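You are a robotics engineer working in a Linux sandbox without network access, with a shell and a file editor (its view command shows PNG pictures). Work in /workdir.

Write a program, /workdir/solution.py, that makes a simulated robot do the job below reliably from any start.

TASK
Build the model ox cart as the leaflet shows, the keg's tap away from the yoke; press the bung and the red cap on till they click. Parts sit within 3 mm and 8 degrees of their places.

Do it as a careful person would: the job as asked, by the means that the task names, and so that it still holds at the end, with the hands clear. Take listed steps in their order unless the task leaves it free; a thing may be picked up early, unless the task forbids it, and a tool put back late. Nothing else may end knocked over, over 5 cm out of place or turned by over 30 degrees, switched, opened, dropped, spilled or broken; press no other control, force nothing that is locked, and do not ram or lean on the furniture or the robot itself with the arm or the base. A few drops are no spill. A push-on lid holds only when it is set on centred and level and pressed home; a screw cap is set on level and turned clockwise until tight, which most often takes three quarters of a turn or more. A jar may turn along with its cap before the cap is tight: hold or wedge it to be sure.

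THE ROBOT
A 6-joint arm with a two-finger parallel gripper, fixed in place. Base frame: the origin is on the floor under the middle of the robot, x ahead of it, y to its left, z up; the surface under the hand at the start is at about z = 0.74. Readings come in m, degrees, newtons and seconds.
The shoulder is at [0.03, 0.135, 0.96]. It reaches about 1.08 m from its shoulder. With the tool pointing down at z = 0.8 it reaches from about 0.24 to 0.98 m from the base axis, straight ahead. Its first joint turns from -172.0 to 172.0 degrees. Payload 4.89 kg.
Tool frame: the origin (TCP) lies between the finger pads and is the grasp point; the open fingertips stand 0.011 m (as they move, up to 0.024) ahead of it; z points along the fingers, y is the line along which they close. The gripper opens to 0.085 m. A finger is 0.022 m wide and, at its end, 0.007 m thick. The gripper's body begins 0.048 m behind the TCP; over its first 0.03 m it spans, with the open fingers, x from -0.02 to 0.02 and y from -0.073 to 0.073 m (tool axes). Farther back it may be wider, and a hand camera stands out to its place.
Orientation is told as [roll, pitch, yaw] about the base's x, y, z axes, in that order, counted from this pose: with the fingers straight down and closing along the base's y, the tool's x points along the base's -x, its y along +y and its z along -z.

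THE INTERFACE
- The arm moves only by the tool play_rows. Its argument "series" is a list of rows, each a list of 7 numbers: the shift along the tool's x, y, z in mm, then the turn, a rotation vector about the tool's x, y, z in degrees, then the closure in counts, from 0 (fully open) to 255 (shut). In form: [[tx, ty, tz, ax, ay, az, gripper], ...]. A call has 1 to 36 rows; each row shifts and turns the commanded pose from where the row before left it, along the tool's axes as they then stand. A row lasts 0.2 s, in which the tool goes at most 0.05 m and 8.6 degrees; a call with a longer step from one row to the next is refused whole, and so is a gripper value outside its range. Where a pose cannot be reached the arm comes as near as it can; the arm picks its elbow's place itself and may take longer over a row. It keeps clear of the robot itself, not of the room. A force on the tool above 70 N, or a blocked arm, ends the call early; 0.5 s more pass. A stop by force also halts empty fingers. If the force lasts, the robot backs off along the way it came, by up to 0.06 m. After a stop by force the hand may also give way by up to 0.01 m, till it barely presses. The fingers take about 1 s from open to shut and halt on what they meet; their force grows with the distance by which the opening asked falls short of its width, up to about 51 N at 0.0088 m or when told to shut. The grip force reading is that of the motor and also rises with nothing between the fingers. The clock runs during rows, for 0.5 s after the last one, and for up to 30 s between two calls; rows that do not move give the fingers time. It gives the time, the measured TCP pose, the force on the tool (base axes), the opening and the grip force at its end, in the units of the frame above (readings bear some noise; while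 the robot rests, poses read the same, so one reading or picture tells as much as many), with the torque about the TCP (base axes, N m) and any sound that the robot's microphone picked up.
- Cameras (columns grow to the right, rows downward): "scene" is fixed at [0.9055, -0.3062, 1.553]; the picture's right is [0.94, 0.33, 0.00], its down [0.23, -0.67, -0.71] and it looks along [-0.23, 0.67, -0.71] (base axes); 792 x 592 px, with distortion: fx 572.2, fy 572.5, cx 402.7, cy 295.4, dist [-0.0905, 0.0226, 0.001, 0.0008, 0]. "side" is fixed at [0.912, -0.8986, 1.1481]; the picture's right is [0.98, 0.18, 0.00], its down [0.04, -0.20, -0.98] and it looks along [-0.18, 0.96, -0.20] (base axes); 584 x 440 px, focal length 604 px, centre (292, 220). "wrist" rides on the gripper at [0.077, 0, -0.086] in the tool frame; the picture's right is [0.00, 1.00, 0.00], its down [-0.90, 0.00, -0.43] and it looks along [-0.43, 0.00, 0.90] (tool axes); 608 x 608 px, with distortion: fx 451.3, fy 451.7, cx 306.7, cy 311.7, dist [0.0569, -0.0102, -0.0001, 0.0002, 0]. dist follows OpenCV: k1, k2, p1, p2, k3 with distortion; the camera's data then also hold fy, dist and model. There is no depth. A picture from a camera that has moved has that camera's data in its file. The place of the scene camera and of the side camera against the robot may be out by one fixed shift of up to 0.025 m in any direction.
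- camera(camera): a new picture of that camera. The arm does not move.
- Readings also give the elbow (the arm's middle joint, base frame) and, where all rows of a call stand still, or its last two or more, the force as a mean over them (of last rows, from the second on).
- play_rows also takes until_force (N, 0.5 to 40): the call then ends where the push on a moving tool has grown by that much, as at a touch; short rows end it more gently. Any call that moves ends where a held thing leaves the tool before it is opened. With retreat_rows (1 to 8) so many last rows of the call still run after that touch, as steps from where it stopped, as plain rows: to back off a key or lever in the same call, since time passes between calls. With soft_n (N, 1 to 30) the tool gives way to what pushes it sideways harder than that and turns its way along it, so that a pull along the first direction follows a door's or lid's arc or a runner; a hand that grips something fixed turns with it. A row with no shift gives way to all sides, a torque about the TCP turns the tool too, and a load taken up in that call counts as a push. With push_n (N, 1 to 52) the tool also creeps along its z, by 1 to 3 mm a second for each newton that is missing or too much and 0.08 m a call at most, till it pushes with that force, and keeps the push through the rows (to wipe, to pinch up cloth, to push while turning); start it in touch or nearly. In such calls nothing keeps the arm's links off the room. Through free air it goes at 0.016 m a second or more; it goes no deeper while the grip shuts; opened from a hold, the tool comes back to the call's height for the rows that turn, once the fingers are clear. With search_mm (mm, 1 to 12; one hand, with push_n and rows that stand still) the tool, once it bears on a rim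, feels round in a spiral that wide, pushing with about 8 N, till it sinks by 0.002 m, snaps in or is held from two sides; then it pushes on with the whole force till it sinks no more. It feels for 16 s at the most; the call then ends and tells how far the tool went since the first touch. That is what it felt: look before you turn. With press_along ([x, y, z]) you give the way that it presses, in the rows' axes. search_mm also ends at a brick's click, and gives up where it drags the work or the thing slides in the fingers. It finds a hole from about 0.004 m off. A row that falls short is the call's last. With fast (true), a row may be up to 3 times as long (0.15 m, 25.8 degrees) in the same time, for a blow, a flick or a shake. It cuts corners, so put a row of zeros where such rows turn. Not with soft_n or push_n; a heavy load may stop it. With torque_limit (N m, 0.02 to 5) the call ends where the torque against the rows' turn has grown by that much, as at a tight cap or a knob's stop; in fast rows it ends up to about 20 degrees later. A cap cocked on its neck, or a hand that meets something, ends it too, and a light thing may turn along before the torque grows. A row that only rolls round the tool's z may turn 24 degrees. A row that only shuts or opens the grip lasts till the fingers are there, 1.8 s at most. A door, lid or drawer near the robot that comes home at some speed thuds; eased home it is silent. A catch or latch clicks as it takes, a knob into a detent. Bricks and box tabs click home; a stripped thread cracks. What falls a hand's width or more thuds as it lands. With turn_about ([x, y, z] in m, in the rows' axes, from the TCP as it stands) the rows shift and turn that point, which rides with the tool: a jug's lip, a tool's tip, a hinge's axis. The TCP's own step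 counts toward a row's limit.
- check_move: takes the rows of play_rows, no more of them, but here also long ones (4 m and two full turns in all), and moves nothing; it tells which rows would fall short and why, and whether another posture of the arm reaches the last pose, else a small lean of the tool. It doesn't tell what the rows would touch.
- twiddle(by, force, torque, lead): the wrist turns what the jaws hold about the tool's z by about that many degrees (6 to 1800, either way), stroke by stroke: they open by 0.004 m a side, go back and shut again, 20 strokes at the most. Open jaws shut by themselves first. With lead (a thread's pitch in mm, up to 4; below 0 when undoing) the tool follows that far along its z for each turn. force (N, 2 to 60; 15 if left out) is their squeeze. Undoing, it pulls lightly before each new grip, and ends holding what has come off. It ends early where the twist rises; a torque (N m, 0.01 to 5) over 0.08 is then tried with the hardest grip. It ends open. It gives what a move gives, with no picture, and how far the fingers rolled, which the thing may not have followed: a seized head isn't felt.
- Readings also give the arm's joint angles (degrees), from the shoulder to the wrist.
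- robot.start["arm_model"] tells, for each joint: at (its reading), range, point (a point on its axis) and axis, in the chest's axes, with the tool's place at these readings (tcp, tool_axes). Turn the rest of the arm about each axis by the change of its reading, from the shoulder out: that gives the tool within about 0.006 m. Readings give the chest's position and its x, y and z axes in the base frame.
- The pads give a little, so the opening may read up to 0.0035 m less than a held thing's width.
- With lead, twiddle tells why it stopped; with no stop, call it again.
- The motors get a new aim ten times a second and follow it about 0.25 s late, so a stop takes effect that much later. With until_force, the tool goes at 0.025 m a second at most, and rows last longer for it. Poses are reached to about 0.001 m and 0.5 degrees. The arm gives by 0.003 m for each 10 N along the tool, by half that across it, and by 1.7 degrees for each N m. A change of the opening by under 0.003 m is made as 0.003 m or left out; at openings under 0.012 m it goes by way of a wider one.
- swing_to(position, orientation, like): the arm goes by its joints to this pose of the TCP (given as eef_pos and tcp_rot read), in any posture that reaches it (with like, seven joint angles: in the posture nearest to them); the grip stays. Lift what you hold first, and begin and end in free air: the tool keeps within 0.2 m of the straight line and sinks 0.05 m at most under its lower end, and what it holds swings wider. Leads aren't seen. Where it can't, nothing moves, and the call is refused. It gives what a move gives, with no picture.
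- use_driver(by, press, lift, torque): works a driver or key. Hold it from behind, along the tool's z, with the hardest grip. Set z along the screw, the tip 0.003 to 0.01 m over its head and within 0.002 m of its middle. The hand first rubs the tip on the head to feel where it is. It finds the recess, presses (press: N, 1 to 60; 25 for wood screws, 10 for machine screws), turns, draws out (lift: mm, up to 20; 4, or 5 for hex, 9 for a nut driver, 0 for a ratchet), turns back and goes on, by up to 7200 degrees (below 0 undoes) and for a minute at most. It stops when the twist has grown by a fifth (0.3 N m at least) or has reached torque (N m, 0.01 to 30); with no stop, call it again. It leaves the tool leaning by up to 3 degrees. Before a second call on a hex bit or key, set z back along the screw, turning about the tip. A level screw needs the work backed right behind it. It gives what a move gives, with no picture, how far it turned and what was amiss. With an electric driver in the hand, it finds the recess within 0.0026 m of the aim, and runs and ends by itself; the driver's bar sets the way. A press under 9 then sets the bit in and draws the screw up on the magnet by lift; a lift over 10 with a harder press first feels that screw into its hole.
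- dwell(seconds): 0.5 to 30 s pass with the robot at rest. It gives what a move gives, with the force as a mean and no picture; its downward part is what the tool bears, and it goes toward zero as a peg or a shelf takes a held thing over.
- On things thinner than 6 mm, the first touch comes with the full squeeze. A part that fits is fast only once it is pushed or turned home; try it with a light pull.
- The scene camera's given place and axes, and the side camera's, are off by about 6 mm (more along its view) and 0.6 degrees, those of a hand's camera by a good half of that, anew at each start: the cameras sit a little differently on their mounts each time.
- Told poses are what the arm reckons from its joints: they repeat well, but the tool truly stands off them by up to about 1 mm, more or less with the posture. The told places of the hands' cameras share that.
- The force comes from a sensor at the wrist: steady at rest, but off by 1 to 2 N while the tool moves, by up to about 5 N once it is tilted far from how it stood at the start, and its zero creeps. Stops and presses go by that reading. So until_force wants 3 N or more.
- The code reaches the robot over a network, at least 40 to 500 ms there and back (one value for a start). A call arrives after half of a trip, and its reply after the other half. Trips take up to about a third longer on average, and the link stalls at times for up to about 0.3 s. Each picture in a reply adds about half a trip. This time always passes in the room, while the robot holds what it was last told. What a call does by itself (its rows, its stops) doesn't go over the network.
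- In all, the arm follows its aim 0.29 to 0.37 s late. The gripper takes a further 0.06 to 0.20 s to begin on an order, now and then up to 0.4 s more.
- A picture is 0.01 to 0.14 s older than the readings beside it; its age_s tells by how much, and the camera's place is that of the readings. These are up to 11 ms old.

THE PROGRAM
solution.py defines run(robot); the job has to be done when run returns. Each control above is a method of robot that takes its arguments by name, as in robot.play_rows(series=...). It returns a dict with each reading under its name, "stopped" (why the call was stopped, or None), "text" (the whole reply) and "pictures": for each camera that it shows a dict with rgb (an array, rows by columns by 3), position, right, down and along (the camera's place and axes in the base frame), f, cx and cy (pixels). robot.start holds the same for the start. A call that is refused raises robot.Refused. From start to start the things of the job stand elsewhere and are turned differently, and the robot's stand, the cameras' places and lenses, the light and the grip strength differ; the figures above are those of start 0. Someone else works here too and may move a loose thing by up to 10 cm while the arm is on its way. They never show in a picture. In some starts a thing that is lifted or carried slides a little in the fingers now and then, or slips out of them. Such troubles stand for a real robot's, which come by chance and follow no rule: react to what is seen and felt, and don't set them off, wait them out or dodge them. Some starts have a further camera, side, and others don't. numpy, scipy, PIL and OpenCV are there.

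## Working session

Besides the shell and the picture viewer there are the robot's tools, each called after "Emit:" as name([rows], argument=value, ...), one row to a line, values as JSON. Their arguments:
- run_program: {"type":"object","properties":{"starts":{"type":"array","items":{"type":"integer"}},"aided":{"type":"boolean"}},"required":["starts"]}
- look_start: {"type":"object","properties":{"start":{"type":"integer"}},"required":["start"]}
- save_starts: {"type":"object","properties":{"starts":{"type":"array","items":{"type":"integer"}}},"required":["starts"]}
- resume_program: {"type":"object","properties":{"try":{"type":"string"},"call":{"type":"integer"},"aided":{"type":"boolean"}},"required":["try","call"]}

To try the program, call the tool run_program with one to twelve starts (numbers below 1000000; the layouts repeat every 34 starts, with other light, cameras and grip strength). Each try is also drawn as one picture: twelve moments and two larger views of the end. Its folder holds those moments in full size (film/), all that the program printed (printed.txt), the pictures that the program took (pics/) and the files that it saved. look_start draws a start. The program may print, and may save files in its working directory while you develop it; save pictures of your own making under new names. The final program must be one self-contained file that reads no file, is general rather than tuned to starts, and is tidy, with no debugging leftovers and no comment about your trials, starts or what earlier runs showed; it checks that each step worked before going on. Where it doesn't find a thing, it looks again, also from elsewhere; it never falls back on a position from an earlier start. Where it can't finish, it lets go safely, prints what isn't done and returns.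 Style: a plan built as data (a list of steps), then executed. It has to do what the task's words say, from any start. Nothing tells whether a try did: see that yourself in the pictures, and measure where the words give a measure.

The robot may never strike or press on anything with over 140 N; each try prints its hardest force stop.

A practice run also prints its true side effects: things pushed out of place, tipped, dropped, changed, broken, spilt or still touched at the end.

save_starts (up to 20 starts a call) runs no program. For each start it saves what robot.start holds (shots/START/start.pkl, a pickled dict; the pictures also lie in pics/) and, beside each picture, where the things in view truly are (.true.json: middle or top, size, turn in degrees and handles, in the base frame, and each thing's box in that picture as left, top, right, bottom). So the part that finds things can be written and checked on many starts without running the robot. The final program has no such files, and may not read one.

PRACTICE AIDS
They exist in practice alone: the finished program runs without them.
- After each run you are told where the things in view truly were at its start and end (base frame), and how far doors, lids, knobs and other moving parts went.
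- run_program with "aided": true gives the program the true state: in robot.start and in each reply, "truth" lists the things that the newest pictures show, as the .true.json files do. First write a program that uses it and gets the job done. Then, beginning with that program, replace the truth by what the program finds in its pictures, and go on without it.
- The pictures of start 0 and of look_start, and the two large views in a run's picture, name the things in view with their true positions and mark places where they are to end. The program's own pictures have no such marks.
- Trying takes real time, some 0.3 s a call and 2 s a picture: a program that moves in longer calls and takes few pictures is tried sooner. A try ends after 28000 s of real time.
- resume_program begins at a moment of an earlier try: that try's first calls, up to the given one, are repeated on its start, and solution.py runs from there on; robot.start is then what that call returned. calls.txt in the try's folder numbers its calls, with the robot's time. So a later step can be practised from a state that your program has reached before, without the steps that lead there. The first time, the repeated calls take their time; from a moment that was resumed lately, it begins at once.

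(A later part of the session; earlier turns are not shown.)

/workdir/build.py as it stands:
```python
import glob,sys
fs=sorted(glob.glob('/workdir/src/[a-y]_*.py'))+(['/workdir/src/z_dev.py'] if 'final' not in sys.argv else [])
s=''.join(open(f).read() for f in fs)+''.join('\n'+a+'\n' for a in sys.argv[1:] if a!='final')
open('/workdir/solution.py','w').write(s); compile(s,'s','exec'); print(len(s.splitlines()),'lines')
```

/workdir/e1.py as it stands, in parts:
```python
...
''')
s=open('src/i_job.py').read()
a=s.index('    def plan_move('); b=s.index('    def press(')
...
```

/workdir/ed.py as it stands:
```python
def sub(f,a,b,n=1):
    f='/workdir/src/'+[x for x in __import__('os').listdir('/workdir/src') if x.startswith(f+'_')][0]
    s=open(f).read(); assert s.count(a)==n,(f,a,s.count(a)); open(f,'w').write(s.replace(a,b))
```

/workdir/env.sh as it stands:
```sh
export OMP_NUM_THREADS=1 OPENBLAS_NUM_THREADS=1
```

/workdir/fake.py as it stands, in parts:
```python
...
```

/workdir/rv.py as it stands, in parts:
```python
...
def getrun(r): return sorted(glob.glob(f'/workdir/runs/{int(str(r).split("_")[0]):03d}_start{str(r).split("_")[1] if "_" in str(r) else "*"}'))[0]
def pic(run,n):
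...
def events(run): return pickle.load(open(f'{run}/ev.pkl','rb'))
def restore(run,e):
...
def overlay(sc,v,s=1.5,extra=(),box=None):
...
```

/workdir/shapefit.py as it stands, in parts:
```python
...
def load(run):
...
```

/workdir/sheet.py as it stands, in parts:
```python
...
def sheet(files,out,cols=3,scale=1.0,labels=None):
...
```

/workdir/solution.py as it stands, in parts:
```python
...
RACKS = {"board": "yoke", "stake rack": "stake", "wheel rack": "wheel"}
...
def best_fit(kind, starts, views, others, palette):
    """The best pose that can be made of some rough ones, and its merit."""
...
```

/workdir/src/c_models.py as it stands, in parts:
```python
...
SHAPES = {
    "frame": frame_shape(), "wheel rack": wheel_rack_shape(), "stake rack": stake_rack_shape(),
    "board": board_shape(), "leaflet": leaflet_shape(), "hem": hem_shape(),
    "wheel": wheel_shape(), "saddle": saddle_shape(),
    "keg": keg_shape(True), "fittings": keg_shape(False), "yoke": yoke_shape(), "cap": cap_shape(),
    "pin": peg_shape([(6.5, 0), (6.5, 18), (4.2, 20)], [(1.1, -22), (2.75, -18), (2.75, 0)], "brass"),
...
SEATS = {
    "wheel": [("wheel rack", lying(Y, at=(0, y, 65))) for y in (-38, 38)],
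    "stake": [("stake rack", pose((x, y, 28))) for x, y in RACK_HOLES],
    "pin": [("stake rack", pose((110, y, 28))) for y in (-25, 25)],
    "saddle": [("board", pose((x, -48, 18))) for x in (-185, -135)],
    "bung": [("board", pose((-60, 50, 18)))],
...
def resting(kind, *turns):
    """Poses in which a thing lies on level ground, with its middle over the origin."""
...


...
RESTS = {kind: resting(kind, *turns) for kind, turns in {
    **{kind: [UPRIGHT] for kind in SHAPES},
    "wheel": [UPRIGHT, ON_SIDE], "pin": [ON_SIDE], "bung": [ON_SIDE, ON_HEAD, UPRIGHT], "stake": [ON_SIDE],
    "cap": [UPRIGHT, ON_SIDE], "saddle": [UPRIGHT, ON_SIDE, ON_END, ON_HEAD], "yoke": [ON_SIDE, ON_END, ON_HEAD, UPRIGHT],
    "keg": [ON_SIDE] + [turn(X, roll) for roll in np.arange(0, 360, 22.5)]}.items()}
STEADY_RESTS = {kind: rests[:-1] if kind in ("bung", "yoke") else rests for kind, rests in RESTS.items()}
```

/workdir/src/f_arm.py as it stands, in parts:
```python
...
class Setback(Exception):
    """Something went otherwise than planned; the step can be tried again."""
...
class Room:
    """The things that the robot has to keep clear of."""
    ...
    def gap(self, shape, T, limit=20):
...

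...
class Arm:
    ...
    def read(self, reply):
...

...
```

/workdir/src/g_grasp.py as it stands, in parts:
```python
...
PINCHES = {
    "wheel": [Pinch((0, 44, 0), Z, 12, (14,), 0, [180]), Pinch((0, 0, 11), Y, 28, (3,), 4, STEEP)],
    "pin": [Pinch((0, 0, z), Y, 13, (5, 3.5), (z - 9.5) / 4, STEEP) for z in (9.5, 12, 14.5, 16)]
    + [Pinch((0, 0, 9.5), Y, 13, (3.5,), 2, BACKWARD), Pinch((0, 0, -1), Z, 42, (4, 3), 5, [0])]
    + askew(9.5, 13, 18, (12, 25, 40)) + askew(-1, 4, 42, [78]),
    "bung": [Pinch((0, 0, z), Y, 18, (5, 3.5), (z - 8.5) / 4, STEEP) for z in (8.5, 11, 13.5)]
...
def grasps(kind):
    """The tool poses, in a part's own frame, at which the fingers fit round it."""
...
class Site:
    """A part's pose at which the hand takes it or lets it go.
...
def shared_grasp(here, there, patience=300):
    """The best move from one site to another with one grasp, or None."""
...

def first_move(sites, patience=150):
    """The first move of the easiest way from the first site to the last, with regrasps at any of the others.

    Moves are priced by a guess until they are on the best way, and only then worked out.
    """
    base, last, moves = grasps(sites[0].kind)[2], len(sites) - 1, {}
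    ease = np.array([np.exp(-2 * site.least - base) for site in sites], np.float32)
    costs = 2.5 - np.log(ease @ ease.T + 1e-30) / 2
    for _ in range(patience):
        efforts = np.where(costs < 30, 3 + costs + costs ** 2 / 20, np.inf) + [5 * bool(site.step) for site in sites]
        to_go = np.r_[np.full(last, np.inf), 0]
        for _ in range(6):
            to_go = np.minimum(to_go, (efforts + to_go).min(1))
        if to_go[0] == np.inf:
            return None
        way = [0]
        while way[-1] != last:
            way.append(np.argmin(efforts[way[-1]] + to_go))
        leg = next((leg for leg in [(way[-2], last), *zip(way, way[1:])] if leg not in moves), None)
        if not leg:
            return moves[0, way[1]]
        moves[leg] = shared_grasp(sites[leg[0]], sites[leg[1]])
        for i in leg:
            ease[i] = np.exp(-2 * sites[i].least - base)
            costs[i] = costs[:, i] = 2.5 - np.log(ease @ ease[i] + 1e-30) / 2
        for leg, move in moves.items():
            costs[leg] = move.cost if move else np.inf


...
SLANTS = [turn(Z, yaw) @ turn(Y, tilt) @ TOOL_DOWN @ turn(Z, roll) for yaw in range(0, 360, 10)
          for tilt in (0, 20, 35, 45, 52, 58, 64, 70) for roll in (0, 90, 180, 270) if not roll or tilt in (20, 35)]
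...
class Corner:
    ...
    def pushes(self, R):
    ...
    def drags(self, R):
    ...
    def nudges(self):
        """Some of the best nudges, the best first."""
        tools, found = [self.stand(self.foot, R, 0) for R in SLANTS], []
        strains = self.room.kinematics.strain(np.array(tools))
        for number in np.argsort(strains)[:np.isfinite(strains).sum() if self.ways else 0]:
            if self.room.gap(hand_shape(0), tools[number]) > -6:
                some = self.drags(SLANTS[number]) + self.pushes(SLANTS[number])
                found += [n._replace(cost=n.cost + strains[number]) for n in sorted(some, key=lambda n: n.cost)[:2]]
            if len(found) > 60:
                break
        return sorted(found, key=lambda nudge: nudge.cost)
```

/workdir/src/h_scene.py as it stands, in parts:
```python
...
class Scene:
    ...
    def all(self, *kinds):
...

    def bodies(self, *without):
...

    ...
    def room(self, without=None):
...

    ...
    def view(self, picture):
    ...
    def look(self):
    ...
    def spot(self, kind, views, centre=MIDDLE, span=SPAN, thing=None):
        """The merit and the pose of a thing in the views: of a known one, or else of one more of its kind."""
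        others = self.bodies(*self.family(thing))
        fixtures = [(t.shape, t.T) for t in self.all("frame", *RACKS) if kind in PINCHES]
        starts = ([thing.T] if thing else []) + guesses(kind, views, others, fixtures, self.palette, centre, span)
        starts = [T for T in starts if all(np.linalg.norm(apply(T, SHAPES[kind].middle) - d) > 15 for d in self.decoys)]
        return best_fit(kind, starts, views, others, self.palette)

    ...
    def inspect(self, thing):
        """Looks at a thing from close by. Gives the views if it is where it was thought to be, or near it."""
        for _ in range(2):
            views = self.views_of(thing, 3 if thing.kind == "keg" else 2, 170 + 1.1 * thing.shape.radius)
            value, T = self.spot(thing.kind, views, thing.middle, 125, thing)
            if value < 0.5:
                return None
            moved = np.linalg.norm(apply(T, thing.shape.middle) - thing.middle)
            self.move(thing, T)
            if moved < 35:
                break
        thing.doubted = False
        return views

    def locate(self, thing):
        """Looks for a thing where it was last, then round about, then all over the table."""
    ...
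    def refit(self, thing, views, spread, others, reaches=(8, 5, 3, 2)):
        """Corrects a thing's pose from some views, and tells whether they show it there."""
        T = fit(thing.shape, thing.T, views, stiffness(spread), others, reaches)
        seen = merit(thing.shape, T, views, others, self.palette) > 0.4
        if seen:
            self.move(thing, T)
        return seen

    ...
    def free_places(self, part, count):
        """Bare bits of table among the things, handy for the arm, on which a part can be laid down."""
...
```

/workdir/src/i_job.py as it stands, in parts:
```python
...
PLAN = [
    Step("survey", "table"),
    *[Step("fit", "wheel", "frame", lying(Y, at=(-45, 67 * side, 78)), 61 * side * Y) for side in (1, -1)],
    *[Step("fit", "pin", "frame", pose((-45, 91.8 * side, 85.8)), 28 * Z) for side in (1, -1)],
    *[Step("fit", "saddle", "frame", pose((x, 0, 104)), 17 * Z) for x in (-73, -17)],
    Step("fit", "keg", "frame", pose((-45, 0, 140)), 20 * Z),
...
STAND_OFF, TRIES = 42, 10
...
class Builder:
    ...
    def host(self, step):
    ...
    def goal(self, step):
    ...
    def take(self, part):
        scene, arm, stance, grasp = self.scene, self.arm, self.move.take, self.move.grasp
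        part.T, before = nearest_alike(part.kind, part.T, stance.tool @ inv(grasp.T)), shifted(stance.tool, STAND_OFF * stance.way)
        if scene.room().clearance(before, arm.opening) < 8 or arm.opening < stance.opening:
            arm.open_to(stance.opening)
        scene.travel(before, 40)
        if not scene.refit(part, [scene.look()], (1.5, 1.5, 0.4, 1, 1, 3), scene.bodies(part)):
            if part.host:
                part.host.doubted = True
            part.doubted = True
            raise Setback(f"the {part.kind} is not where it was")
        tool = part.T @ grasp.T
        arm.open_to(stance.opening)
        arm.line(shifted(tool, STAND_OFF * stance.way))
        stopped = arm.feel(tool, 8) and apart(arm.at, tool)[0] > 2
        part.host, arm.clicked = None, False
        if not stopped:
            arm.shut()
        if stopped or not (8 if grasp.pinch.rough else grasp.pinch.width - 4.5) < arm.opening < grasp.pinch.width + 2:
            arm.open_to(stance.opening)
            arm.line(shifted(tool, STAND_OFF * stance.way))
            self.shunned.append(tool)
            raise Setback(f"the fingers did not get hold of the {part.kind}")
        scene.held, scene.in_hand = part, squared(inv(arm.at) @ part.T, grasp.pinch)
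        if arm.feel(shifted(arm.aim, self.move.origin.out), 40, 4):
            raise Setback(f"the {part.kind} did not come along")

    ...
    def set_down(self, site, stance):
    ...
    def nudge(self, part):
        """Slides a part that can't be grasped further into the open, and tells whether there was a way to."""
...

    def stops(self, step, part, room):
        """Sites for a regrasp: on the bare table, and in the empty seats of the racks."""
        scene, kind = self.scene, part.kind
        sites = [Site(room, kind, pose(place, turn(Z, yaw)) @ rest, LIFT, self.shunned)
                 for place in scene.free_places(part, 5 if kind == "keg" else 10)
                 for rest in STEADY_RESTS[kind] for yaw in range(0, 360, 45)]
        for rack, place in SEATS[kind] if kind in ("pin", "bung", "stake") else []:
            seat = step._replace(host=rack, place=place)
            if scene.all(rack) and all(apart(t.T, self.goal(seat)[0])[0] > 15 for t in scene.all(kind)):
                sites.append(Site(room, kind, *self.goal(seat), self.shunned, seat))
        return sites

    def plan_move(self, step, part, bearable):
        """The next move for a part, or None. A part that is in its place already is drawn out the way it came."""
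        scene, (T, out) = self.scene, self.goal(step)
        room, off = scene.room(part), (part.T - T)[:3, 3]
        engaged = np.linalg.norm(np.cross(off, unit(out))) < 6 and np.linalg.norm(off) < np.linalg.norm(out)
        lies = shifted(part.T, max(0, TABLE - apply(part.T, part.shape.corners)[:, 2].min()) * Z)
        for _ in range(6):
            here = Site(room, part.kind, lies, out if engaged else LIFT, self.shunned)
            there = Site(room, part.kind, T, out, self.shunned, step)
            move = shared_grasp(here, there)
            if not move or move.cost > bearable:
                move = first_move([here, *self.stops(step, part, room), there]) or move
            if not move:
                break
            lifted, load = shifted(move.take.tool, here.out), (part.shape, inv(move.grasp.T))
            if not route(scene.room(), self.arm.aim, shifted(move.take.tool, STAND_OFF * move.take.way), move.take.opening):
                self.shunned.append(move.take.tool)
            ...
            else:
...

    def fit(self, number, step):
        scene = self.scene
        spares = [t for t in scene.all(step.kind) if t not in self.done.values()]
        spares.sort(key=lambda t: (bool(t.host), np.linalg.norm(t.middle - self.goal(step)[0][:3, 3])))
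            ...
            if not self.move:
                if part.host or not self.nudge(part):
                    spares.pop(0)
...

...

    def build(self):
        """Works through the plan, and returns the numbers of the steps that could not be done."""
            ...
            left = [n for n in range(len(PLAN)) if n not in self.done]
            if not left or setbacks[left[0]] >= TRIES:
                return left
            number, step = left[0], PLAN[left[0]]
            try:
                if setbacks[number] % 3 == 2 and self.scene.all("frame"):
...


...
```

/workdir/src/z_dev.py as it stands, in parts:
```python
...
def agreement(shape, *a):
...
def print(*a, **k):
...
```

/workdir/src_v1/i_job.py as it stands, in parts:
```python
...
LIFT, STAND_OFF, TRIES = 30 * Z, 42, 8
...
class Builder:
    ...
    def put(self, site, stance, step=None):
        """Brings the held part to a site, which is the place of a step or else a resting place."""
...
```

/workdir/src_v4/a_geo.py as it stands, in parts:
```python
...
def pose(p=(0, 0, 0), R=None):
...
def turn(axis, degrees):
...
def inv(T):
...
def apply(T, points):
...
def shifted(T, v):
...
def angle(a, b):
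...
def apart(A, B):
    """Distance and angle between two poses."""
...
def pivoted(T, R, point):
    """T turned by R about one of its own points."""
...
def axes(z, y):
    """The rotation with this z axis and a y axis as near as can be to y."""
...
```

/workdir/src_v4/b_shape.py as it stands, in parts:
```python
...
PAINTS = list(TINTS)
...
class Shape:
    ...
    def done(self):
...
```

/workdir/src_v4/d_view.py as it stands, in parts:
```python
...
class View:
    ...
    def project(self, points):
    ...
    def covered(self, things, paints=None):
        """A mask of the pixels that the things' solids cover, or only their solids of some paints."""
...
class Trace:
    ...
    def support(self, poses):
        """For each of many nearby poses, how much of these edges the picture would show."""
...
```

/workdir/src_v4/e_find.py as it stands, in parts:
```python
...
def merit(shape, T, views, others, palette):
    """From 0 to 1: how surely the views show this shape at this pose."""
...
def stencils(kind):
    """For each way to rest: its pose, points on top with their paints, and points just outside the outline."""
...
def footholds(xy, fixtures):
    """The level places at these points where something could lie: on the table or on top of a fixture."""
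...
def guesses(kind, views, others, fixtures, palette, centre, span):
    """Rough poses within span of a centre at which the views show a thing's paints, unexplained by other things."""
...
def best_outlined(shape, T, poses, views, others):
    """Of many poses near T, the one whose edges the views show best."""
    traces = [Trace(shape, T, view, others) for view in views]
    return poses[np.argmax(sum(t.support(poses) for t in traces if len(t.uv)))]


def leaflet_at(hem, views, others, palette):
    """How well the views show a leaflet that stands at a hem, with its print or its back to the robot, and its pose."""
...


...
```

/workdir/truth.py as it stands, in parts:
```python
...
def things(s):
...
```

View /workdir/v/a.png

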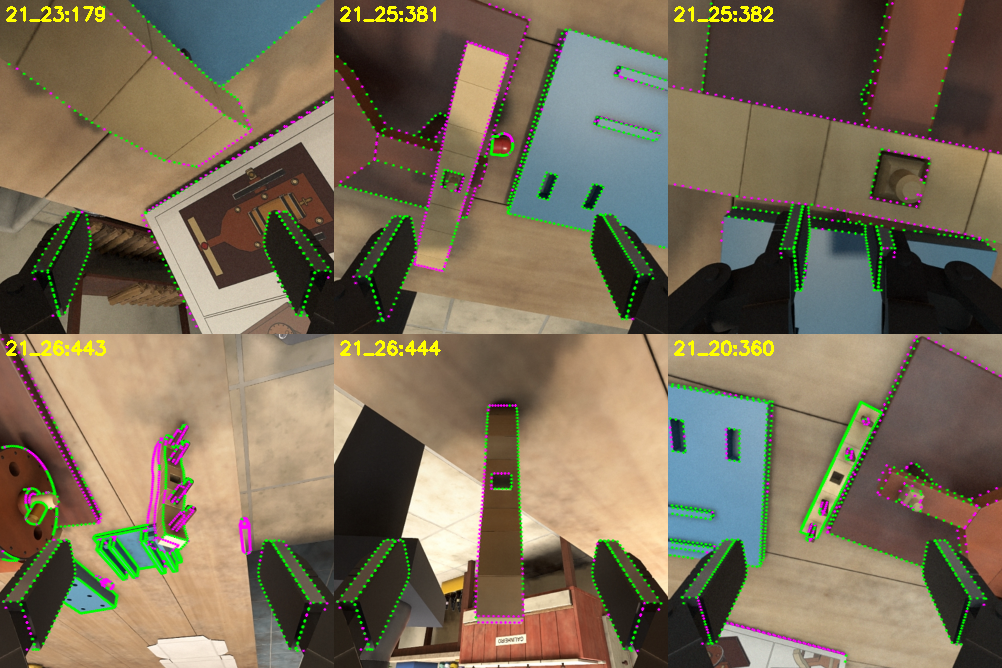

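```bash
cd /workdir; . ./env.sh; cp -r src src_v5; cat > e2.py <<'E'
from ed import sub
# --- planner with several ends
sub('g', '''def first_move(sites, patience=150):
    """The first move of the easiest way from the first site to the last, with regrasps at any of the others.

    Moves are priced by a guess until they are on the best way, and only then worked out.
    """
    base, last, moves = grasps(sites[0].kind)[2], len(sites) - 1, {}
''', '''def first_move(start, stops, ends, patience=200):
    """The first move of the easiest way from a site to one of the ends, with regrasps at any of the stops.

    Moves are priced by a guess until they are on the best way, and only then worked out.
    """
    sites, base, moves = [start, *stops, *ends], grasps(start.kind)[2], {}
''')
sub('g', "to_go = np.r_[np.full(last, np.inf), 0]", "to_go = np.r_[np.full(1 + len(stops), np.inf), np.zeros(len(ends))]")
sub('g', "while way[-1] != last:", "while way[-1] <= len(stops):")
sub('g', "[(way[-2], last), *zip(way, way[1:])]", "[tuple(way[-2:]), *zip(way, way[1:])]")
sub('g', "some = self.drags(SLANTS[number]) + self.pushes(SLANTS[number])", "R = SLANTS[number]\n                some = self.pushes(R) + (self.drags(R) if abs(R[2, 1]) < 0.01 else [])")
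# --- job
sub('i', '''        if not scene.refit(part, [scene.look()], (1.5, 1.5, 0.4, 1, 1, 3), scene.bodies(part)):
            if part.host:''', '''        views, others = [scene.look()], scene.bodies(part)
        hidden = agreement(part.shape, part.T, views, others)[1] < 25
        if not hidden and not scene.refit(part, views, (1.5, 1.5, 0.4, 1, 1, 3), others):
            if part.host:''')
sub('i', '''        """Sites for a regrasp: on the bare table, and in the empty seats of the racks."""''',
 '''        """Sites for a regrasp: on the bare table, in the empty seats of the racks and, for a pin, in the other axle."""''')
sub('i', '''        for rack, place in SEATS[kind] if kind in ("pin", "bung", "stake") else []:
            seat = step._replace(host=rack, place=place)
            if scene.all(rack) and all(apart(t.T, self.goal(seat)[0])[0] > 15 for t in scene.all(kind)):
''', '''        seats = [step._replace(host=rack, place=place) for rack, place in SEATS.get(kind, [])]
        seats += [other for other in PLAN if other.kind == kind == "pin" and other is not step]
        for seat in seats if kind in ("pin", "bung", "stake") else []:
            if scene.all(seat.host) and all(apart(t.T, self.goal(seat)[0])[0] > 15 for t in scene.all(kind)):
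''')
sub('i', '''    def plan_move(self, step, part, bearable):
        """The next move for a part, or None. A part that is in its place already is drawn out the way it came."""
''', '''    def bars(self, step, shape, T):
        """Tells whether a shape at this pose lies where the step's part has to pass."""
        (goal, out), room = self.goal(step), Room(None, [(shape, T)])
        return any(room.gap(SHAPES[step.kind], shifted(goal, s * out)) < 6 for s in np.linspace(0, 1.3, 8))

    def plan_move(self, step, part, bearable=0, aside=False):
        """A part's next move toward the step's place or, if aside, out of its way. None if there is no such move.

        Regrasps are thought of if the direct move costs more than is bearable. A part that is in its place already is
        drawn out the way it came.
        """
''')
sub('i', '''            there = Site(room, part.kind, T, out, self.shunned, step)
            move = shared_grasp(here, there)
            if not move or move.cost > bearable:
                move = first_move([here, *self.stops(step, part, room), there]) or move
''', '''            if aside:
                move = first_move(here, [], [s for s in self.places(part, room) if not self.bars(step, part.shape, s.T)])
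            else:
                there = Site(room, part.kind, T, out, self.shunned, step)
                move = shared_grasp(here, there)
                if not move or move.cost > bearable:
                    move = first_move(here, self.places(part, room) + self.seats(step, room), [there]) or move
''')
s=open('src/i_job.py').read()
a=s.index("    def stops(self, step, part, room):"); b=s.index("    def bars(")
s=s[:a]+'''    def places(self, part, room):
        """Sites at which a part can be laid on the bare table."""
        return [Site(room, part.kind, pose(place, turn(Z, yaw)) @ rest, LIFT, self.shunned)
                for place in self.scene.free_places(part, 5 if part.kind == "keg" else 10)
                for rest in STEADY_RESTS[part.kind] for yaw in range(0, 360, 45)]

    def seats(self, step, room):
        """Empty holes in which a peg can be stood for a regrasp: in the racks and, for a pin, in the other axle."""
        if step.kind not in ("pin", "bung", "stake"):
            return []
        seats = [step._replace(host=rack, place=place) for rack, place in SEATS[step.kind] if self.scene.all(rack)]
        seats += [other for other in PLAN if other.kind == step.kind == "pin" and other is not step]
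        return [Site(room, step.kind, *self.goal(seat), self.shunned, seat) for seat in seats
                if all(apart(t.T, self.goal(seat)[0])[0] > 15 for t in self.scene.all(step.kind))]

'''+s[b:]
a=s.index("    def fit(self, number, step):"); b=s.index("        spares = [t for")
s=s[:a]+'''    def clear_way(self, step):
        """Moves the loose parts of other kinds that lie where the step's part has to pass."""
        for part in self.scene.all(*PINCHES):
            if not part.host and part.kind != step.kind and self.bars(step, part.shape, part.T):
                self.scene.locate(part)
                self.move = self.plan_move(step, part, aside=True)
                if self.move:
                    self.take(part)
                    self.set_down(self.move.site, self.move.put)
                elif not self.nudge(part):
                    raise Setback(f"the {part.kind} is in the way")
                self.scene.locate(part)
                if self.bars(step, part.shape, part.T):
                    raise Setback(f"the {part.kind} is still in the way")

    def fit(self, number, step):
        scene = self.scene
        self.clear_way(step)
'''+s[b:]
open('src/i_job.py','w').write(s)
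sub('i', "if part.host or not self.nudge(part):", "if part.host or self.plan_move(step, part, aside=True) or not self.nudge(part):")
sub('i', '''    def build(self):''', '''    def next_number(self, left):
        """Of like parts the farthest is fitted first, while the nearer places can still serve for a regrasp."""
        if PLAN[left[0]].action != "fit":
            return left[0]
        alike = [n for n in left if PLAN[n][:2] == PLAN[left[0]][:2]]
        return max(alike, key=lambda n: np.linalg.norm(self.goal(PLAN[n])[0][:2, 3]))

    def build(self):''')
sub('i', '''            if not left or setbacks[left[0]] >= TRIES:
                return left
            number, step = left[0], PLAN[left[0]]
''', '''            if not left or max(setbacks) >= TRIES:
                return left
            number = self.next_number(left)
            step = PLAN[number]
''')
sub('h', "seen = merit(thing.shape, T, views, others, self.palette) > 0.4", "share, count = agreement(thing.shape, T, views, others)\n        seen = share * count / (count + 8) > 0.6 or merit(thing.shape, T, views, others, self.palette) > 0.4")
E
python e2.py; python build.py
cat > t41.py <<'E'
# offline whole plan on every known layout, with perturbed poses:  t41.py seed [layouts]
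from t17 import *
def simulate(name,L,seed):
    rng=np.random.default_rng(seed); b,sc=build(L); msg=f'{name}: '; T0=time.time(); sc.mount=pose((77,0,-86),axes((-.43,0,.9),(-.9,0,-.43)))
    for t in sc.things:
        if not t.host and seed: sc.move(t,shifted(pivoted(t.T,turn(Z,rng.normal()*.4),t.shape.middle),rng.normal(size=3)*(1.2,1.2,.3)))
    sc.laid_out=sc.bodies(); b.done={n:None for n,s in enumerate(PLAN) if s.action!='fit'}; tl=lambda T:angle(T[:3,2],-Z); bad=False
    def do(part,mv):
        part.T=mv.put.tool@inv(mv.grasp.T); part.host=None; sc.arm.aim=shifted(mv.put.tool,STAND_OFF*mv.put.way)
        return f' {mv.cost:.0f}'+'r'*mv.grasp.pinch.rough + (f'({tl(mv.take.tool):.0f},{tl(mv.put.tool):.0f})' if tl(mv.take.tool)+tl(mv.put.tool)>8 else '')+'s'*len(b.shunned)
    while left:=[n for n in range(len(PLAN)) if n not in b.done]:
        number=b.next_number(left); step=PLAN[number]; b.shunned=[]; m=''; t0=time.time()
        for part in sc.all(*PINCHES):
            if not part.host and part.kind!=step.kind and b.bars(step,part.shape,part.T):
                mv=b.plan_move(step,part,aside=True); m+=' ASIDE '+part.kind+(do(part,mv) if mv else 'NONE')
        sp=[t for t in sc.all(step.kind) if t not in b.done.values() and t.T[2,3]>700]
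        if not sp: msg+=f'no {step.kind}; '; b.done[number]=None; continue
        sp.sort(key=lambda t:(bool(t.host),np.linalg.norm(t.middle-b.goal(step)[0][:3,3])))
        for k in range(8):
            part=sp[0]; mv=b.plan_move(step,part,13+4*k); tg=mv and mv.site.step
            if not mv:
                m+=' NONE'+('@goal' if b.plan_move(step,part,aside=True) else '@here'); sp.pop(0)
                if sp: continue
                break
            m+=do(part,mv)
            if tg:
                if tg is step: break
                part.host=b.host(tg); m+='AXLE' if tg.host=='frame' else 'SEAT'
        else: m+=' LOOP'
        if len(m)>2: msg+=step.kind+m+(f' [{time.time()-t0:.0f}s]; ' if time.time()-t0>12 else '; ')
        part.T=b.goal(step)[0]; part.host=b.host(step); b.done[number]=part
    print(msg,round(time.time()-T0),flush=True)
if __name__=='__main__':
    have=pickle.load(open('v/layouts.pkl','rb'))
    for n in map(int,sys.argv[2:]) if sys.argv[2:] else sorted(have): simulate(n,have[n][1],int(sys.argv[1]))
E
python t41.py 0 19 23 16
```

```text
2250 lines
19: wheel ASIDE keg 0 0; pin 0 9(60,30); pin 0 9(60,30); saddle 4 10(60,30) 1; keg 1(23,23) 1(23,23) 1(23,23) 1(23,22); bung 9(52,37); stake 1(15,15); stake 1(15,15); stake 1(15,15); stake 1(15,15);  20
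23: pin 6 11(38,52)AXLE 1; pin 4(15,15) 12(38,52); saddle 13(44,45) 1; saddle 5(15,15); bung NONE@here;  23
16: wheel ASIDE saddle 0 0; pin 0 10(60,30); pin 10(60,30); saddle 10(33,60) 1; bung 9(52,37);  10
```

```bash
cd /workdir; . ./env.sh; timeout 570 python t41.py 1 | sed 's/stake [0-9]([0-9,]*); //g' | cut -c1-220
```

```text
0: pin 0 10(53,37)AXLE 1 [13s]; pin 11(44,45); bung 12r(16,4) 9(60,30);  23
1: pin 11(45,45); pin 0 10(53,38); bung 9(60,30);  9
2: pin 0 10(60,30); pin 12(38,53); keg 0(4,15); bung 8(37,52);  8
3: pin 13r(16,3) 10(60,30); pin 11(52,37); bung 2 9(60,30);  13
4: pin 0 11(60,30); pin 8(29,30) 10(53,37); bung 1(15,15) 9(60,30);  14
5: pin 10(60,30); pin 0 9(60,30); saddle 4(15,15); keg 1(24,22) 1(23,22) 1(23,22) 1(23,22); bung 9(53,37);  13
6: pin 0 10(53,37); pin 11(38,53); bung 9(52,38);  8
7: pin 0 11(53,38); pin 0 11(53,37); keg 0(4,15); bung 10r 9(60,30);  19
8: pin 0 10(60,30); pin 0 10(60,30); saddle 3(15,15); bung 0 9(60,30);  14
9: pin 0 9(60,30); pin 11(45,45); keg 5(36,37) 2(27,27) 1(23,22); bung 0 9(60,30); cap 3(15,15);  21
10: pin 11(45,45); pin 6(30,30) 10(60,30); bung 1 9(53,37);  11
11: pin 12(38,53); pin 3(15,15) 10(53,37); bung 0 9(60,30);  12
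12: pin 10(60,30); pin 0 10(53,38); saddle 3(15,0); bung 9(52,38);  8
13: pin 0 9(60,30); pin 0 10(60,30); saddle 1(12,0); bung 0 9(60,30);  15
14: pin 0 10(60,30); pin 11(38,53); bung 0 9(60,30);  13
15: pin 0 10(53,37); pin 10(53,38); bung 0 9(60,30);  13
16: wheel ASIDE saddle 0 0; pin 0 10(60,30); pin 10(60,30); saddle 10(33,60) 1; bung 9(52,37);  10
17: pin 9(58,30)AXLE 1; pin 0 9(60,30); bung 10(45,45);  15
18: pin 2(15,15) 10(53,37); pin 10r(15,15) 10(53,38); saddle 8(45,45) 1; bung 2 9(60,30); cap 3(15,15);  15
19: wheel ASIDE keg 0 0; pin 0 9(60,30); pin 0 9(60,30); saddle 4 10(60,30) 1; keg 1(23,23) 1(23,23) 1(23,23) 1(23,22); bung 9(52,37);  17
20: pin 1 10(53,38); pin 10(53,37); saddle 6(30,30); bung 3(15,15) 9(60,30);  12
21: pin 11(45,45)AXLE 1; pin 11(45,45); keg 3(9,34) 1(23,23) 1(23,23); bung 9(60,30);  17
22: pin 0 9(60,30); pin 0 10(60,30); bung 2(15,0) 9(60,30);  14
23: pin 6 11(38,52)AXLE 1; pin 4(15,15) 12(38,52); saddle 5 12(45,45) 1; saddle 5(15,15); bung NONE@here;  22
24: pin 11(52,37)AXLE 2; pin 10(26,60); keg 1(12,11); bung 1 9(60,30); yoke 4(15,15); cap 4(15,15);  15
25: pin 1 10(53,37)AXLE 2 [23s]; pin 10(60,30); saddle 3(15,15); bung 10(45,45); cap 7(34,15);  31
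26: pin 11(45,45); pin 11(45,45); bung 9(60,30);  5
29: pin 0 10(60,30); pin 0 9(60,30); keg 0(5,15); bung 11r(8,8) 9(60,30);  18
```

```bash
cd /workdir; . ./env.sh; python build.py; git status 2>/dev/null | head -2; grep -n "def clear_way\|def next_number\|def seats\|def bars" src/i_job.py; cat t27.py; cat ed.py; sed -n 1,80p src/b_shape.py
```

```text
2250 lines
270:    def seats(self, step, room):
279:    def bars(self, step, shape, T):
313:    def clear_way(self, step):
403:    def next_number(self, left):
from rv import *
runs=[r for r in sorted(glob.glob('/workdir/runs/0[1-9][0-9]_start*')) if os.path.exists(r+'/mine/17.pkl')]
if sys.argv[2:]: runs=[getrun(a) for a in sys.argv[2:]]
sp=Scene.spot
for run in runs[int(sys.argv[1])::2]:
    t0=time.time(); b=Builder(Fake(0)); sc=b.scene; E=events(run) if os.path.exists(run+'/ev.pkl') and os.path.getsize(run+'/ev.pkl') else []
    e0=[e for e in E if e['tag']=='survey']
    if E: sc.told=sc.mount=E[0]['told']
    sc.sweep=lambda k:[pic(run,i) for i in range(1,14)]
    sc.views_of=lambda *a:[sc.view(pic(run,i)) for i in range(e0[0]['pic']-3,e0[0]['pic']+1)] if e0 else []
    msg=[]
    def spot(s,kind,*a,**k):
        r=sp(s,kind,*a,**k); msg.append(f'{kind.split()[-2 if " " in kind[5:] else -1][:5]} {r[0]:.2f}'); return r
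    Scene.spot=spot
    sc.survey(); bad=[]
    if e0:
        for t in sc.things:
            d=min([np.linalg.norm(t.middle-apply(T,t.shape.middle)) for k,T,h in e0[0]['things'] if k==t.kind]+[999])
            if d>4 and not t.host: bad.append((t.kind,round(d),t.middle.round().tolist()))
    print(run[14:],' '.join(m for m in msg if not m.startswith('hem')),len(sc.all('leaflet')),bad,round(time.time()-t0),flush=True)
def sub(f,a,b,n=1):
    f='/workdir/src/'+[x for x in __import__('os').listdir('/workdir/src') if x.startswith(f+'_')][0]
    s=open(f).read(); assert s.count(a)==n,(f,a,s.count(a)); open(f,'w').write(s.replace(a,b))


# ---------------------------------------------------------------- shapes

# Each paint's tint against the table's, in the light and in shade: the means, spreads and correlations of
# log R/G, log G/B and log brightness.
TINTS = {
    "table": [((0.00, 0.00, -0.05), (0.025, 0.025, 0.22), (0.7, -0.2, 0.0)),
              ((-0.03, -0.06, -0.46), (0.022, 0.025, 0.2), (0.6, 0.2, 0.2))],
    "white": [((-0.14, -0.18, 0.1), (0.025, 0.03, 0.35), (0.7, -0.1, -0.1))],
    "blue": [((-0.45, -0.37, -0.1), (0.09, 0.045, 0.3), (0.8, 0.2, 0.2)),
             ((-0.4, -0.33, -0.95), (0.15, 0.09, 0.26), (0.85, 0.6, 0.6))],
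    "bed": [((0.26, 0.00, -0.23), (0.07, 0.06, 0.22), (0.85, -0.4, -0.2)),
            ((0.27, 0.03, -1.0), (0.12, 0.13, 0.43), (0.9, -0.6, -0.5))],
    "dark": [((0.15, -0.08, -0.6), (0.08, 0.06, 0.3), (0.8, -0.6, -0.4)),
             ((0.34, 0.12, -1.47), (0.17, 0.17, 0.37), (0.8, -0.6, -0.3))],
    "iron": [((-0.04, -0.11, -0.89), (0.07, 0.09, 0.3), (0.85, -0.1, 0.0)),
             ((-0.07, -0.17, -1.08), (0.055, 0.045, 0.28), (0.7, -0.4, -0.2))],
    "pale": [((-0.04, 0.06, 0.2), (0.042, 0.045, 0.22), (0.8, -0.5, -0.4)),
             ((-0.01, 0.09, -0.38), (0.04, 0.042, 0.26), (0.7, -0.1, 0.1))],
    "oak": [((0.14, 0.28, -0.15), (0.042, 0.093, 0.25), (0.8, -0.5, -0.4)),
            ((0.17, 0.29, -0.79), (0.065, 0.12, 0.36), (0.9, -0.5, -0.5))],
    "brass": [((0.11, 0.48, -0.65), (0.07, 0.185, 0.4), (0.7, -0.75, -0.7)),
              ((0.21, 0.64, -1.13), (0.09, 0.22, 0.24), (0.6, -0.6, -0.5))],
    "red": [((0.8, -0.11, -0.45), (0.15, 0.055, 0.25), (0.4, -0.75, -0.5)),
            ((0.71, 0.03, -1.06), (0.18, 0.09, 0.28), (-0.1, -0.2, -0.4))],
}
PAINTS = list(TINTS)


def lying(z, y=Z, at=(0, 0, 0)):
    """A pose for a primitive whose own z axis runs along z."""
    return pose(at, axes(z, y))


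def circle(radius, n=24):
    a = 2 * np.pi * (np.arange(n) + 0.5) / n
    return radius * np.c_[np.cos(a), np.sin(a)]


def rectangle(x0, x1, y0, y1):
    return np.array([[x0, y0], [x1, y0], [x1, y1], [x0, y1]], float)


def mirrored(half):
    """An anticlockwise outline from its right half, given from the bottom up."""
    half = np.array(half, float)
    return np.r_[half, half[::-1] * [-1, 1]]


def creases(hull):
    """Points along the edges of a convex solid, a few millimetres apart."""
    found = [hull.points[hull.vertices]]
    for face, (corners, neighbours) in enumerate(zip(hull.simplices, hull.neighbors)):
        for k, other in enumerate(neighbours):
            if other > face and hull.equations[face, :3] @ hull.equations[other, :3] < 0.9999:
                a, b = hull.points[np.delete(corners, k)]
                found.append(np.linspace(a, b, int(np.linalg.norm(b - a) / 4) + 2)[1:-1])
    found = np.concatenate(found)
    return found[np.unique(np.round(found / 2.5), axis=0, return_index=True)[1]]


def speckle(hull, spacing):
    """Points strewn evenly over the faces of a convex solid, with their normals."""
    a, b, c = hull.points[hull.simplices].transpose(1, 0, 2)
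    areas = np.cumsum(np.linalg.norm(np.cross(b - a, c - a), axis=1) / 2)
    face = np.searchsorted(areas, np.arange(0.5 * spacing ** 2, areas[-1], spacing ** 2))
    u, v = (np.arange(len(face))[:, None] * step % 1 for step in (0.7549, 0.5698))
    u, v = np.where(u + v > 1, 1 - u, u), np.where(u + v > 1, 1 - v, v)
    return np.c_[a[face] + u * (b - a)[face] + v * (c - a)[face], hull.equations[face, :3]]


class Shape:
    """A thing as convex solids (for hiding and touching) and edges (for finding it in pictures)."""

    def __init__(self):
        self.solids, self.paints, self.lines = [], [], []

    def solid(self, points, paint=None, T=np.eye(4)):
        self.solids.append(apply(T, points))
```

```bash
cd /workdir; . ./env.sh; cat > e3.py <<'E'
from ed import sub
sub('c', '''STEADY_RESTS = {''', '''# How a part that has fallen may also stand, or lean on something.
ODD_RESTS = {kind: resting(kind, *[turn(Y, tilt) for tilt in tilts]) for kind, tilts in {
    "wheel": (20, 45, 70), "pin": (0, 45, 135, 180), "stake": (0, 30, 60, 120, 150, 180),
    "cap": (180,), "saddle": (45, 135), "yoke": (45, 135)}.items()}
STEADY_RESTS = {''')
sub('e', '''def stencils(kind):''', '''def stencils(kind, fallen):''')
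sub('e', '''for rest in RESTS[kind][:2 if kind == "keg" else None]:''', '''for rest in RESTS[kind][:2 if kind == "keg" else None] + ODD_RESTS.get(kind, []) * fallen:''')
sub('e', '''def guesses(kind, views, others, fixtures, palette, centre, span):
    """Rough poses within span of a centre at which the views show a thing's paints, unexplained by other things."""
''', '''def guesses(kind, views, others, fixtures, palette, centre, span, fallen=False):
    """Rough poses within span of a centre at which the views show a thing's paints, unexplained by other things.

    A thing that may have fallen is also looked for in odd poses, and on top of the cart.
    """
''')
sub('e', "~view.covered(fixtures, [PAINTS[p] for p in paints])", "~view.covered(fixtures, [PAINTS[p] for p in paints], fallen)")
sub('e', "in stencils(kind):", "in stencils(kind, fallen):")
sub('e', "return [T for value, T in found[:8] if", "return [T for value, T in found[:16 if fallen else 8] if")
sub('d', '''    def covered(self, things, paints=None):
        """A mask of the pixels that the things' solids cover, or only their solids of some paints."""''',
'''    def covered(self, things, paints=None, layered=False):
        """A mask of the pixels that the things' solids cover, or only their solids of some paints.

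        If layered, a solid of another paint frees the pixels again of the solids that it is built on.
        """''')
sub('d', '''                if paints is None or paint in paints:
                    uv = self.project(apply(T, solid)).clip(-2e4, 2e4)
                    cv2.fillConvexPoly(mask, cv2.convexHull(uv.astype(np.int32)), 1)''',
'''                covers = paints is None or paint in paints
                if covers or layered and paint:
                    uv = self.project(apply(T, solid)).clip(-2e4, 2e4)
                    cv2.fillConvexPoly(mask, cv2.convexHull(uv.astype(np.int32)), int(covers))''')
sub('h', '''        starts = ([thing.T] if thing else []) + guesses(kind, views, others, fixtures, self.palette, centre, span)
''', '''        fallen = bool(thing and thing.doubted and fixtures)
        starts = ([thing.T] if thing else []) + guesses(kind, views, others, fixtures, self.palette, centre, span, fallen)
''')
E
python e3.py; python build.py; cat > t42.py <<'E'
from rv import *
for r,kind,p0 in [('21_20','stake',217),('21_20','bung',72),('21_23','bung',201),('21_26','pin',28),('21_23','stake',247),('21_25','stake',221),('21_26','stake',211)]:
    run=getrun(r); E=events(run); e=[e for e in E if e['tag']=='spot' and e['pic']>p0][0]; b,sc=restore(run,e); F=sc.all('frame')[0].T
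    t=min([t for t in sc.all(kind) if not t.host], key=lambda t: np.linalg.norm(t.middle-F[:3,3])); t.doubted=True
    tr=[1000*np.array(x['centre']) for n in range(p0+1,p0+6) for x in pic(run,n)['truth'] if kind in x['name'] and 'rack' not in x['name']]
    tr=min(tr,key=lambda c:np.linalg.norm((c-t.middle)[:2]))
    for ps,span in (((1,2),125),((3,4,5),320)):
        t0=time.time(); v,T=sc.spot(kind,[sc.view(pic(run,p0+i)) for i in ps],t.middle,span,t)
        print(r,kind,span,round(v,2),(apply(T,t.shape.middle)-tr).round(),round(angle(T[:3,2],Z)),round(time.time()-t0),'s')
E
python t42.py
```

```text
2262 lines
21_20 stake 125 0.55 [ 0. -1. -1.] 0 2 s
21_20 stake 320 0.74 [ 0. -2. -1.] 0 3 s
21_20 bung 125 0.53 [  1.  31. -93.] 176 2 s
21_20 bung 320 0.32 [15. 79.  1.] 0 3 s
21_23 bung 125 0.5 [-75.   5. -86.] 0 2 s
21_23 bung 320 0.48 [-21.  15. -89.] 22 3 s
21_26 pin 125 0.9 [-1.  0. -1.] 0 2 s
21_26 pin 320 0.86 [-1.  1. -1.] 0 2 s
21_23 stake 125 0.87 [ 0. -1. -1.] 0 2 s
21_23 stake 320 0.84 [-0. -1. -1.] 0 3 s
21_25 stake 125 0.78 [-0. -1. -0.] 0 2 s
21_25 stake 320 0.81 [-0. -1. -1.] 0 3 s
21_26 stake 125 0.84 [-1.  0. -2.] 0 2 s
21_26 stake 320 0.88 [-1.  1. -2.] 0 2 s
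```

```bash
cd /workdir; . ./env.sh; cat > t43.py <<'E'
from rv import *
import solution as S_
ims=[]
for r,kind,p0 in [('21_20','bung',72),('21_23','bung',201)]:
    run=getrun(r); E=events(run); e=[e for e in E if e['tag']=='spot' and e['pic']>p0][0]; b,sc=restore(run,e); F=sc.all('frame')[0].T
    t=sc.all(kind)[0]; t.doubted=True
    tr=[1000*np.array(x['centre']) for x in pic(run,p0+1)['truth'] if kind in x['name']][0]
    views=[sc.view(pic(run,p0+i)) for i in (1,2)]
    fixtures=[(u.shape,u.T) for u in sc.all('frame',*RACKS)]; others=sc.bodies(t)
    G=guesses(kind,views,others,fixtures,sc.palette,t.middle,125,True)
    print([(apply(T,t.shape.middle)-tr).round().tolist() for T in G])
    cands=[shifted(pose(R=turn(Z,y))@R,tr-apply(pose(R=turn(Z,y))@R,t.shape.middle)) for R in RESTS[kind] for y in range(0,360,45)]
    v,T=best_fit(kind,cands,views,others,sc.palette); print('true',v,agreement(t.shape,T,views,others),apply(inv(F),apply(T,t.shape.middle)))
    v2,T2=sc.spot(kind,views,t.middle,125,t); t.T=T
    ims+=[overlay(sc,w,0.8,[(t.shape,T2)]) for w in views]
sheet(ims,'v/a.png',2,1,list('abcd'))
E
python t43.py
```

```text
[[12.0, 11.0, -89.0], [12.0, 15.0, -89.0], [4.0, 19.0, -89.0], [16.0, 19.0, -89.0], [-4.0, 35.0, -92.0], [4.0, 27.0, -89.0], [-4.0, 31.0, -92.0], [4.0, 27.0, -89.0], [-4.0, 31.0, -92.0], [-4.0, 31.0, -92.0], [0.0, 31.0, -89.0], [0.0, 27.0, -89.0], [-52.0, 3.0, -3.0], [-4.0, 31.0, -92.0], [4.0, 15.0, -89.0], [0.0, 31.0, -89.0]]
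true 0.8640922726048113 (np.float64(0.8981451700473654), 203) [ 24.4  -10.52 116.29]
[[-93.0, 4.0, -0.0], [-73.0, 4.0, -86.0], [-73.0, 8.0, -86.0], [-73.0, 8.0, -89.0], [-85.0, -0.0, -0.0], [-97.0, 12.0, -0.0], [-93.0, 8.0, -0.0], [-69.0, 4.0, -86.0], [-73.0, 8.0, -86.0], [-101.0, 32.0, -89.0], [-21.0, 8.0, 4.0], [-145.0, 72.0, -86.0], [-133.0, 60.0, -86.0], [-89.0, 16.0, -86.0], [-65.0, -0.0, -86.0], [-137.0, 96.0, 4.0]]
true 0.908259715710301 (np.float64(0.9375584162170848), 248) [ 57.69  14.48 113.44]
```

View /workdir/v/a.png

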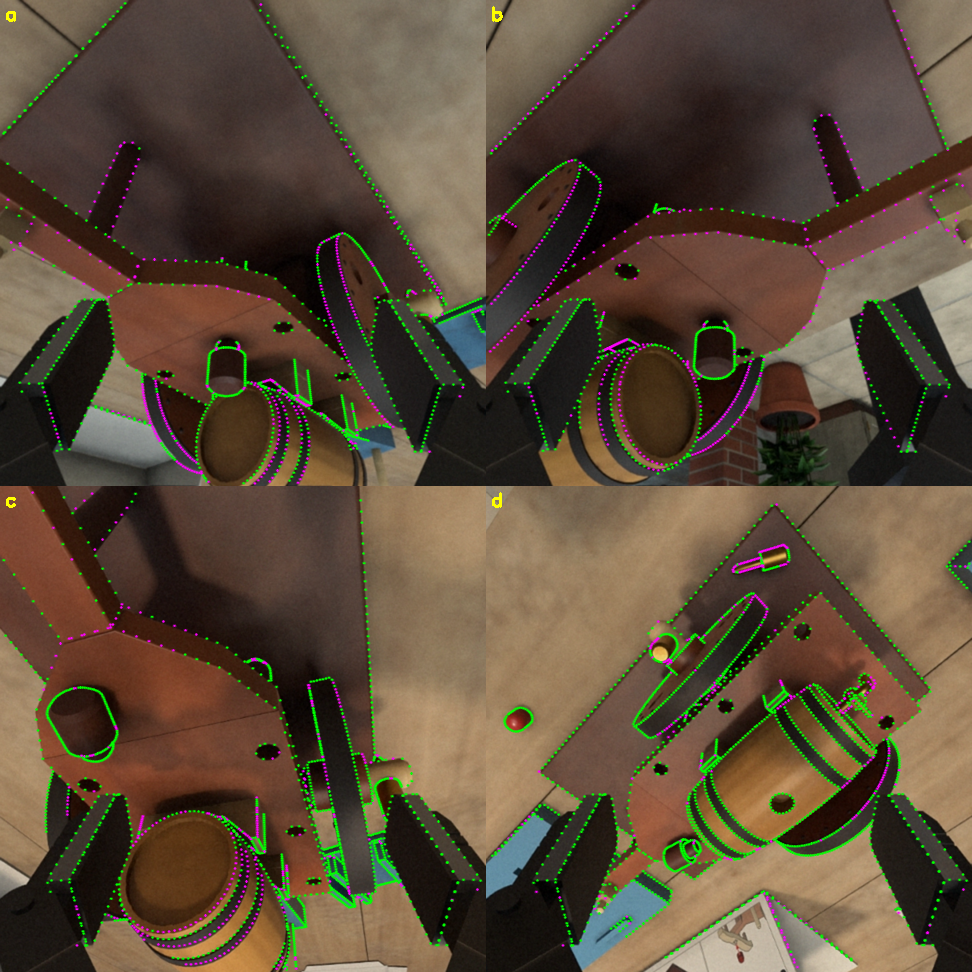

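```bash
cd /workdir; . ./env.sh; cp src_v5/d_view.py src/d_view.py; cat > e4.py <<'E'
from ed import sub
sub('e', "[PAINTS[p] for p in paints], fallen)", "[PAINTS[p] for p in paints])")
sub('e', "is also looked for in odd poses, and on top of the cart.", "is also looked for in odd poses.")
sub('e', '''def leaflet_at(''', '''def outlines_on(fixture, kind, views):
    """Rough poses on top of a fixture, by edges alone: for a part that has the fixture's colour."""
    shape, T = fixture
    grid = np.mgrid[shape.lo[0]:shape.hi[0]:2.5, shape.lo[1]:shape.hi[1]:2.5, :1].reshape(3, -1).T
    places, found = footholds(apply(T, grid)[:, :2], [fixture]), []
    for level in np.unique(places[:, 2]):
        on = places[places[:, 2] == level]
        for rest, yaw in itertools.product(RESTS[kind], range(0, 360, 20)):
            if len(on) > 100 and (abs(rest[2, 2]) < 0.5 or not yaw):
                poses = np.array([pose(place, turn(Z, yaw)) for place in on]) @ rest
                found.append(best_outlined(SHAPES[kind], pose(on.mean(0), turn(Z, yaw)) @ rest, poses, views, ()))
    return found


def leaflet_at(''')
sub('e', "return poses[np.argmax(sum(t.support(poses) for t in traces if len(t.uv)))]", "return poses[np.argmax(sum(t.support(poses) for t in traces if len(t.uv)))]")
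sub('h', '''        starts = [T for T in starts if all(''', '''        if fallen and kind == "bung":
            starts += outlines_on((SHAPES["frame"], self.all("frame")[0].T), kind, views)
        starts = [T for T in starts if all(''')
sub('h', '''            if value < 0.5:
                return None
''', '''            if value < 0.5 or agreement(thing.shape, T, views, self.bodies(thing))[1] < 40:
                return None
''')
E
python e4.py; grep -n "self.lo\|self.hi" src/b_shape.py | head -3; python build.py; python t42.py | grep bung
```

```text
147:        self.lo, self.hi = self.corners.min(0), self.corners.max(0)
148:        self.middle = (self.lo + self.hi) / 2
2274 lines
21_20 bung 125 0.86 [ 0. -2. -0.] 0 14 s
21_20 bung 320 0.89 [ 0. -2. -0.] 0 17 s
21_23 bung 125 0.91 [-1. -1. -0.] 90 13 s
21_23 bung 320 0.86 [-1. -0. -1.] 90 16 s
```

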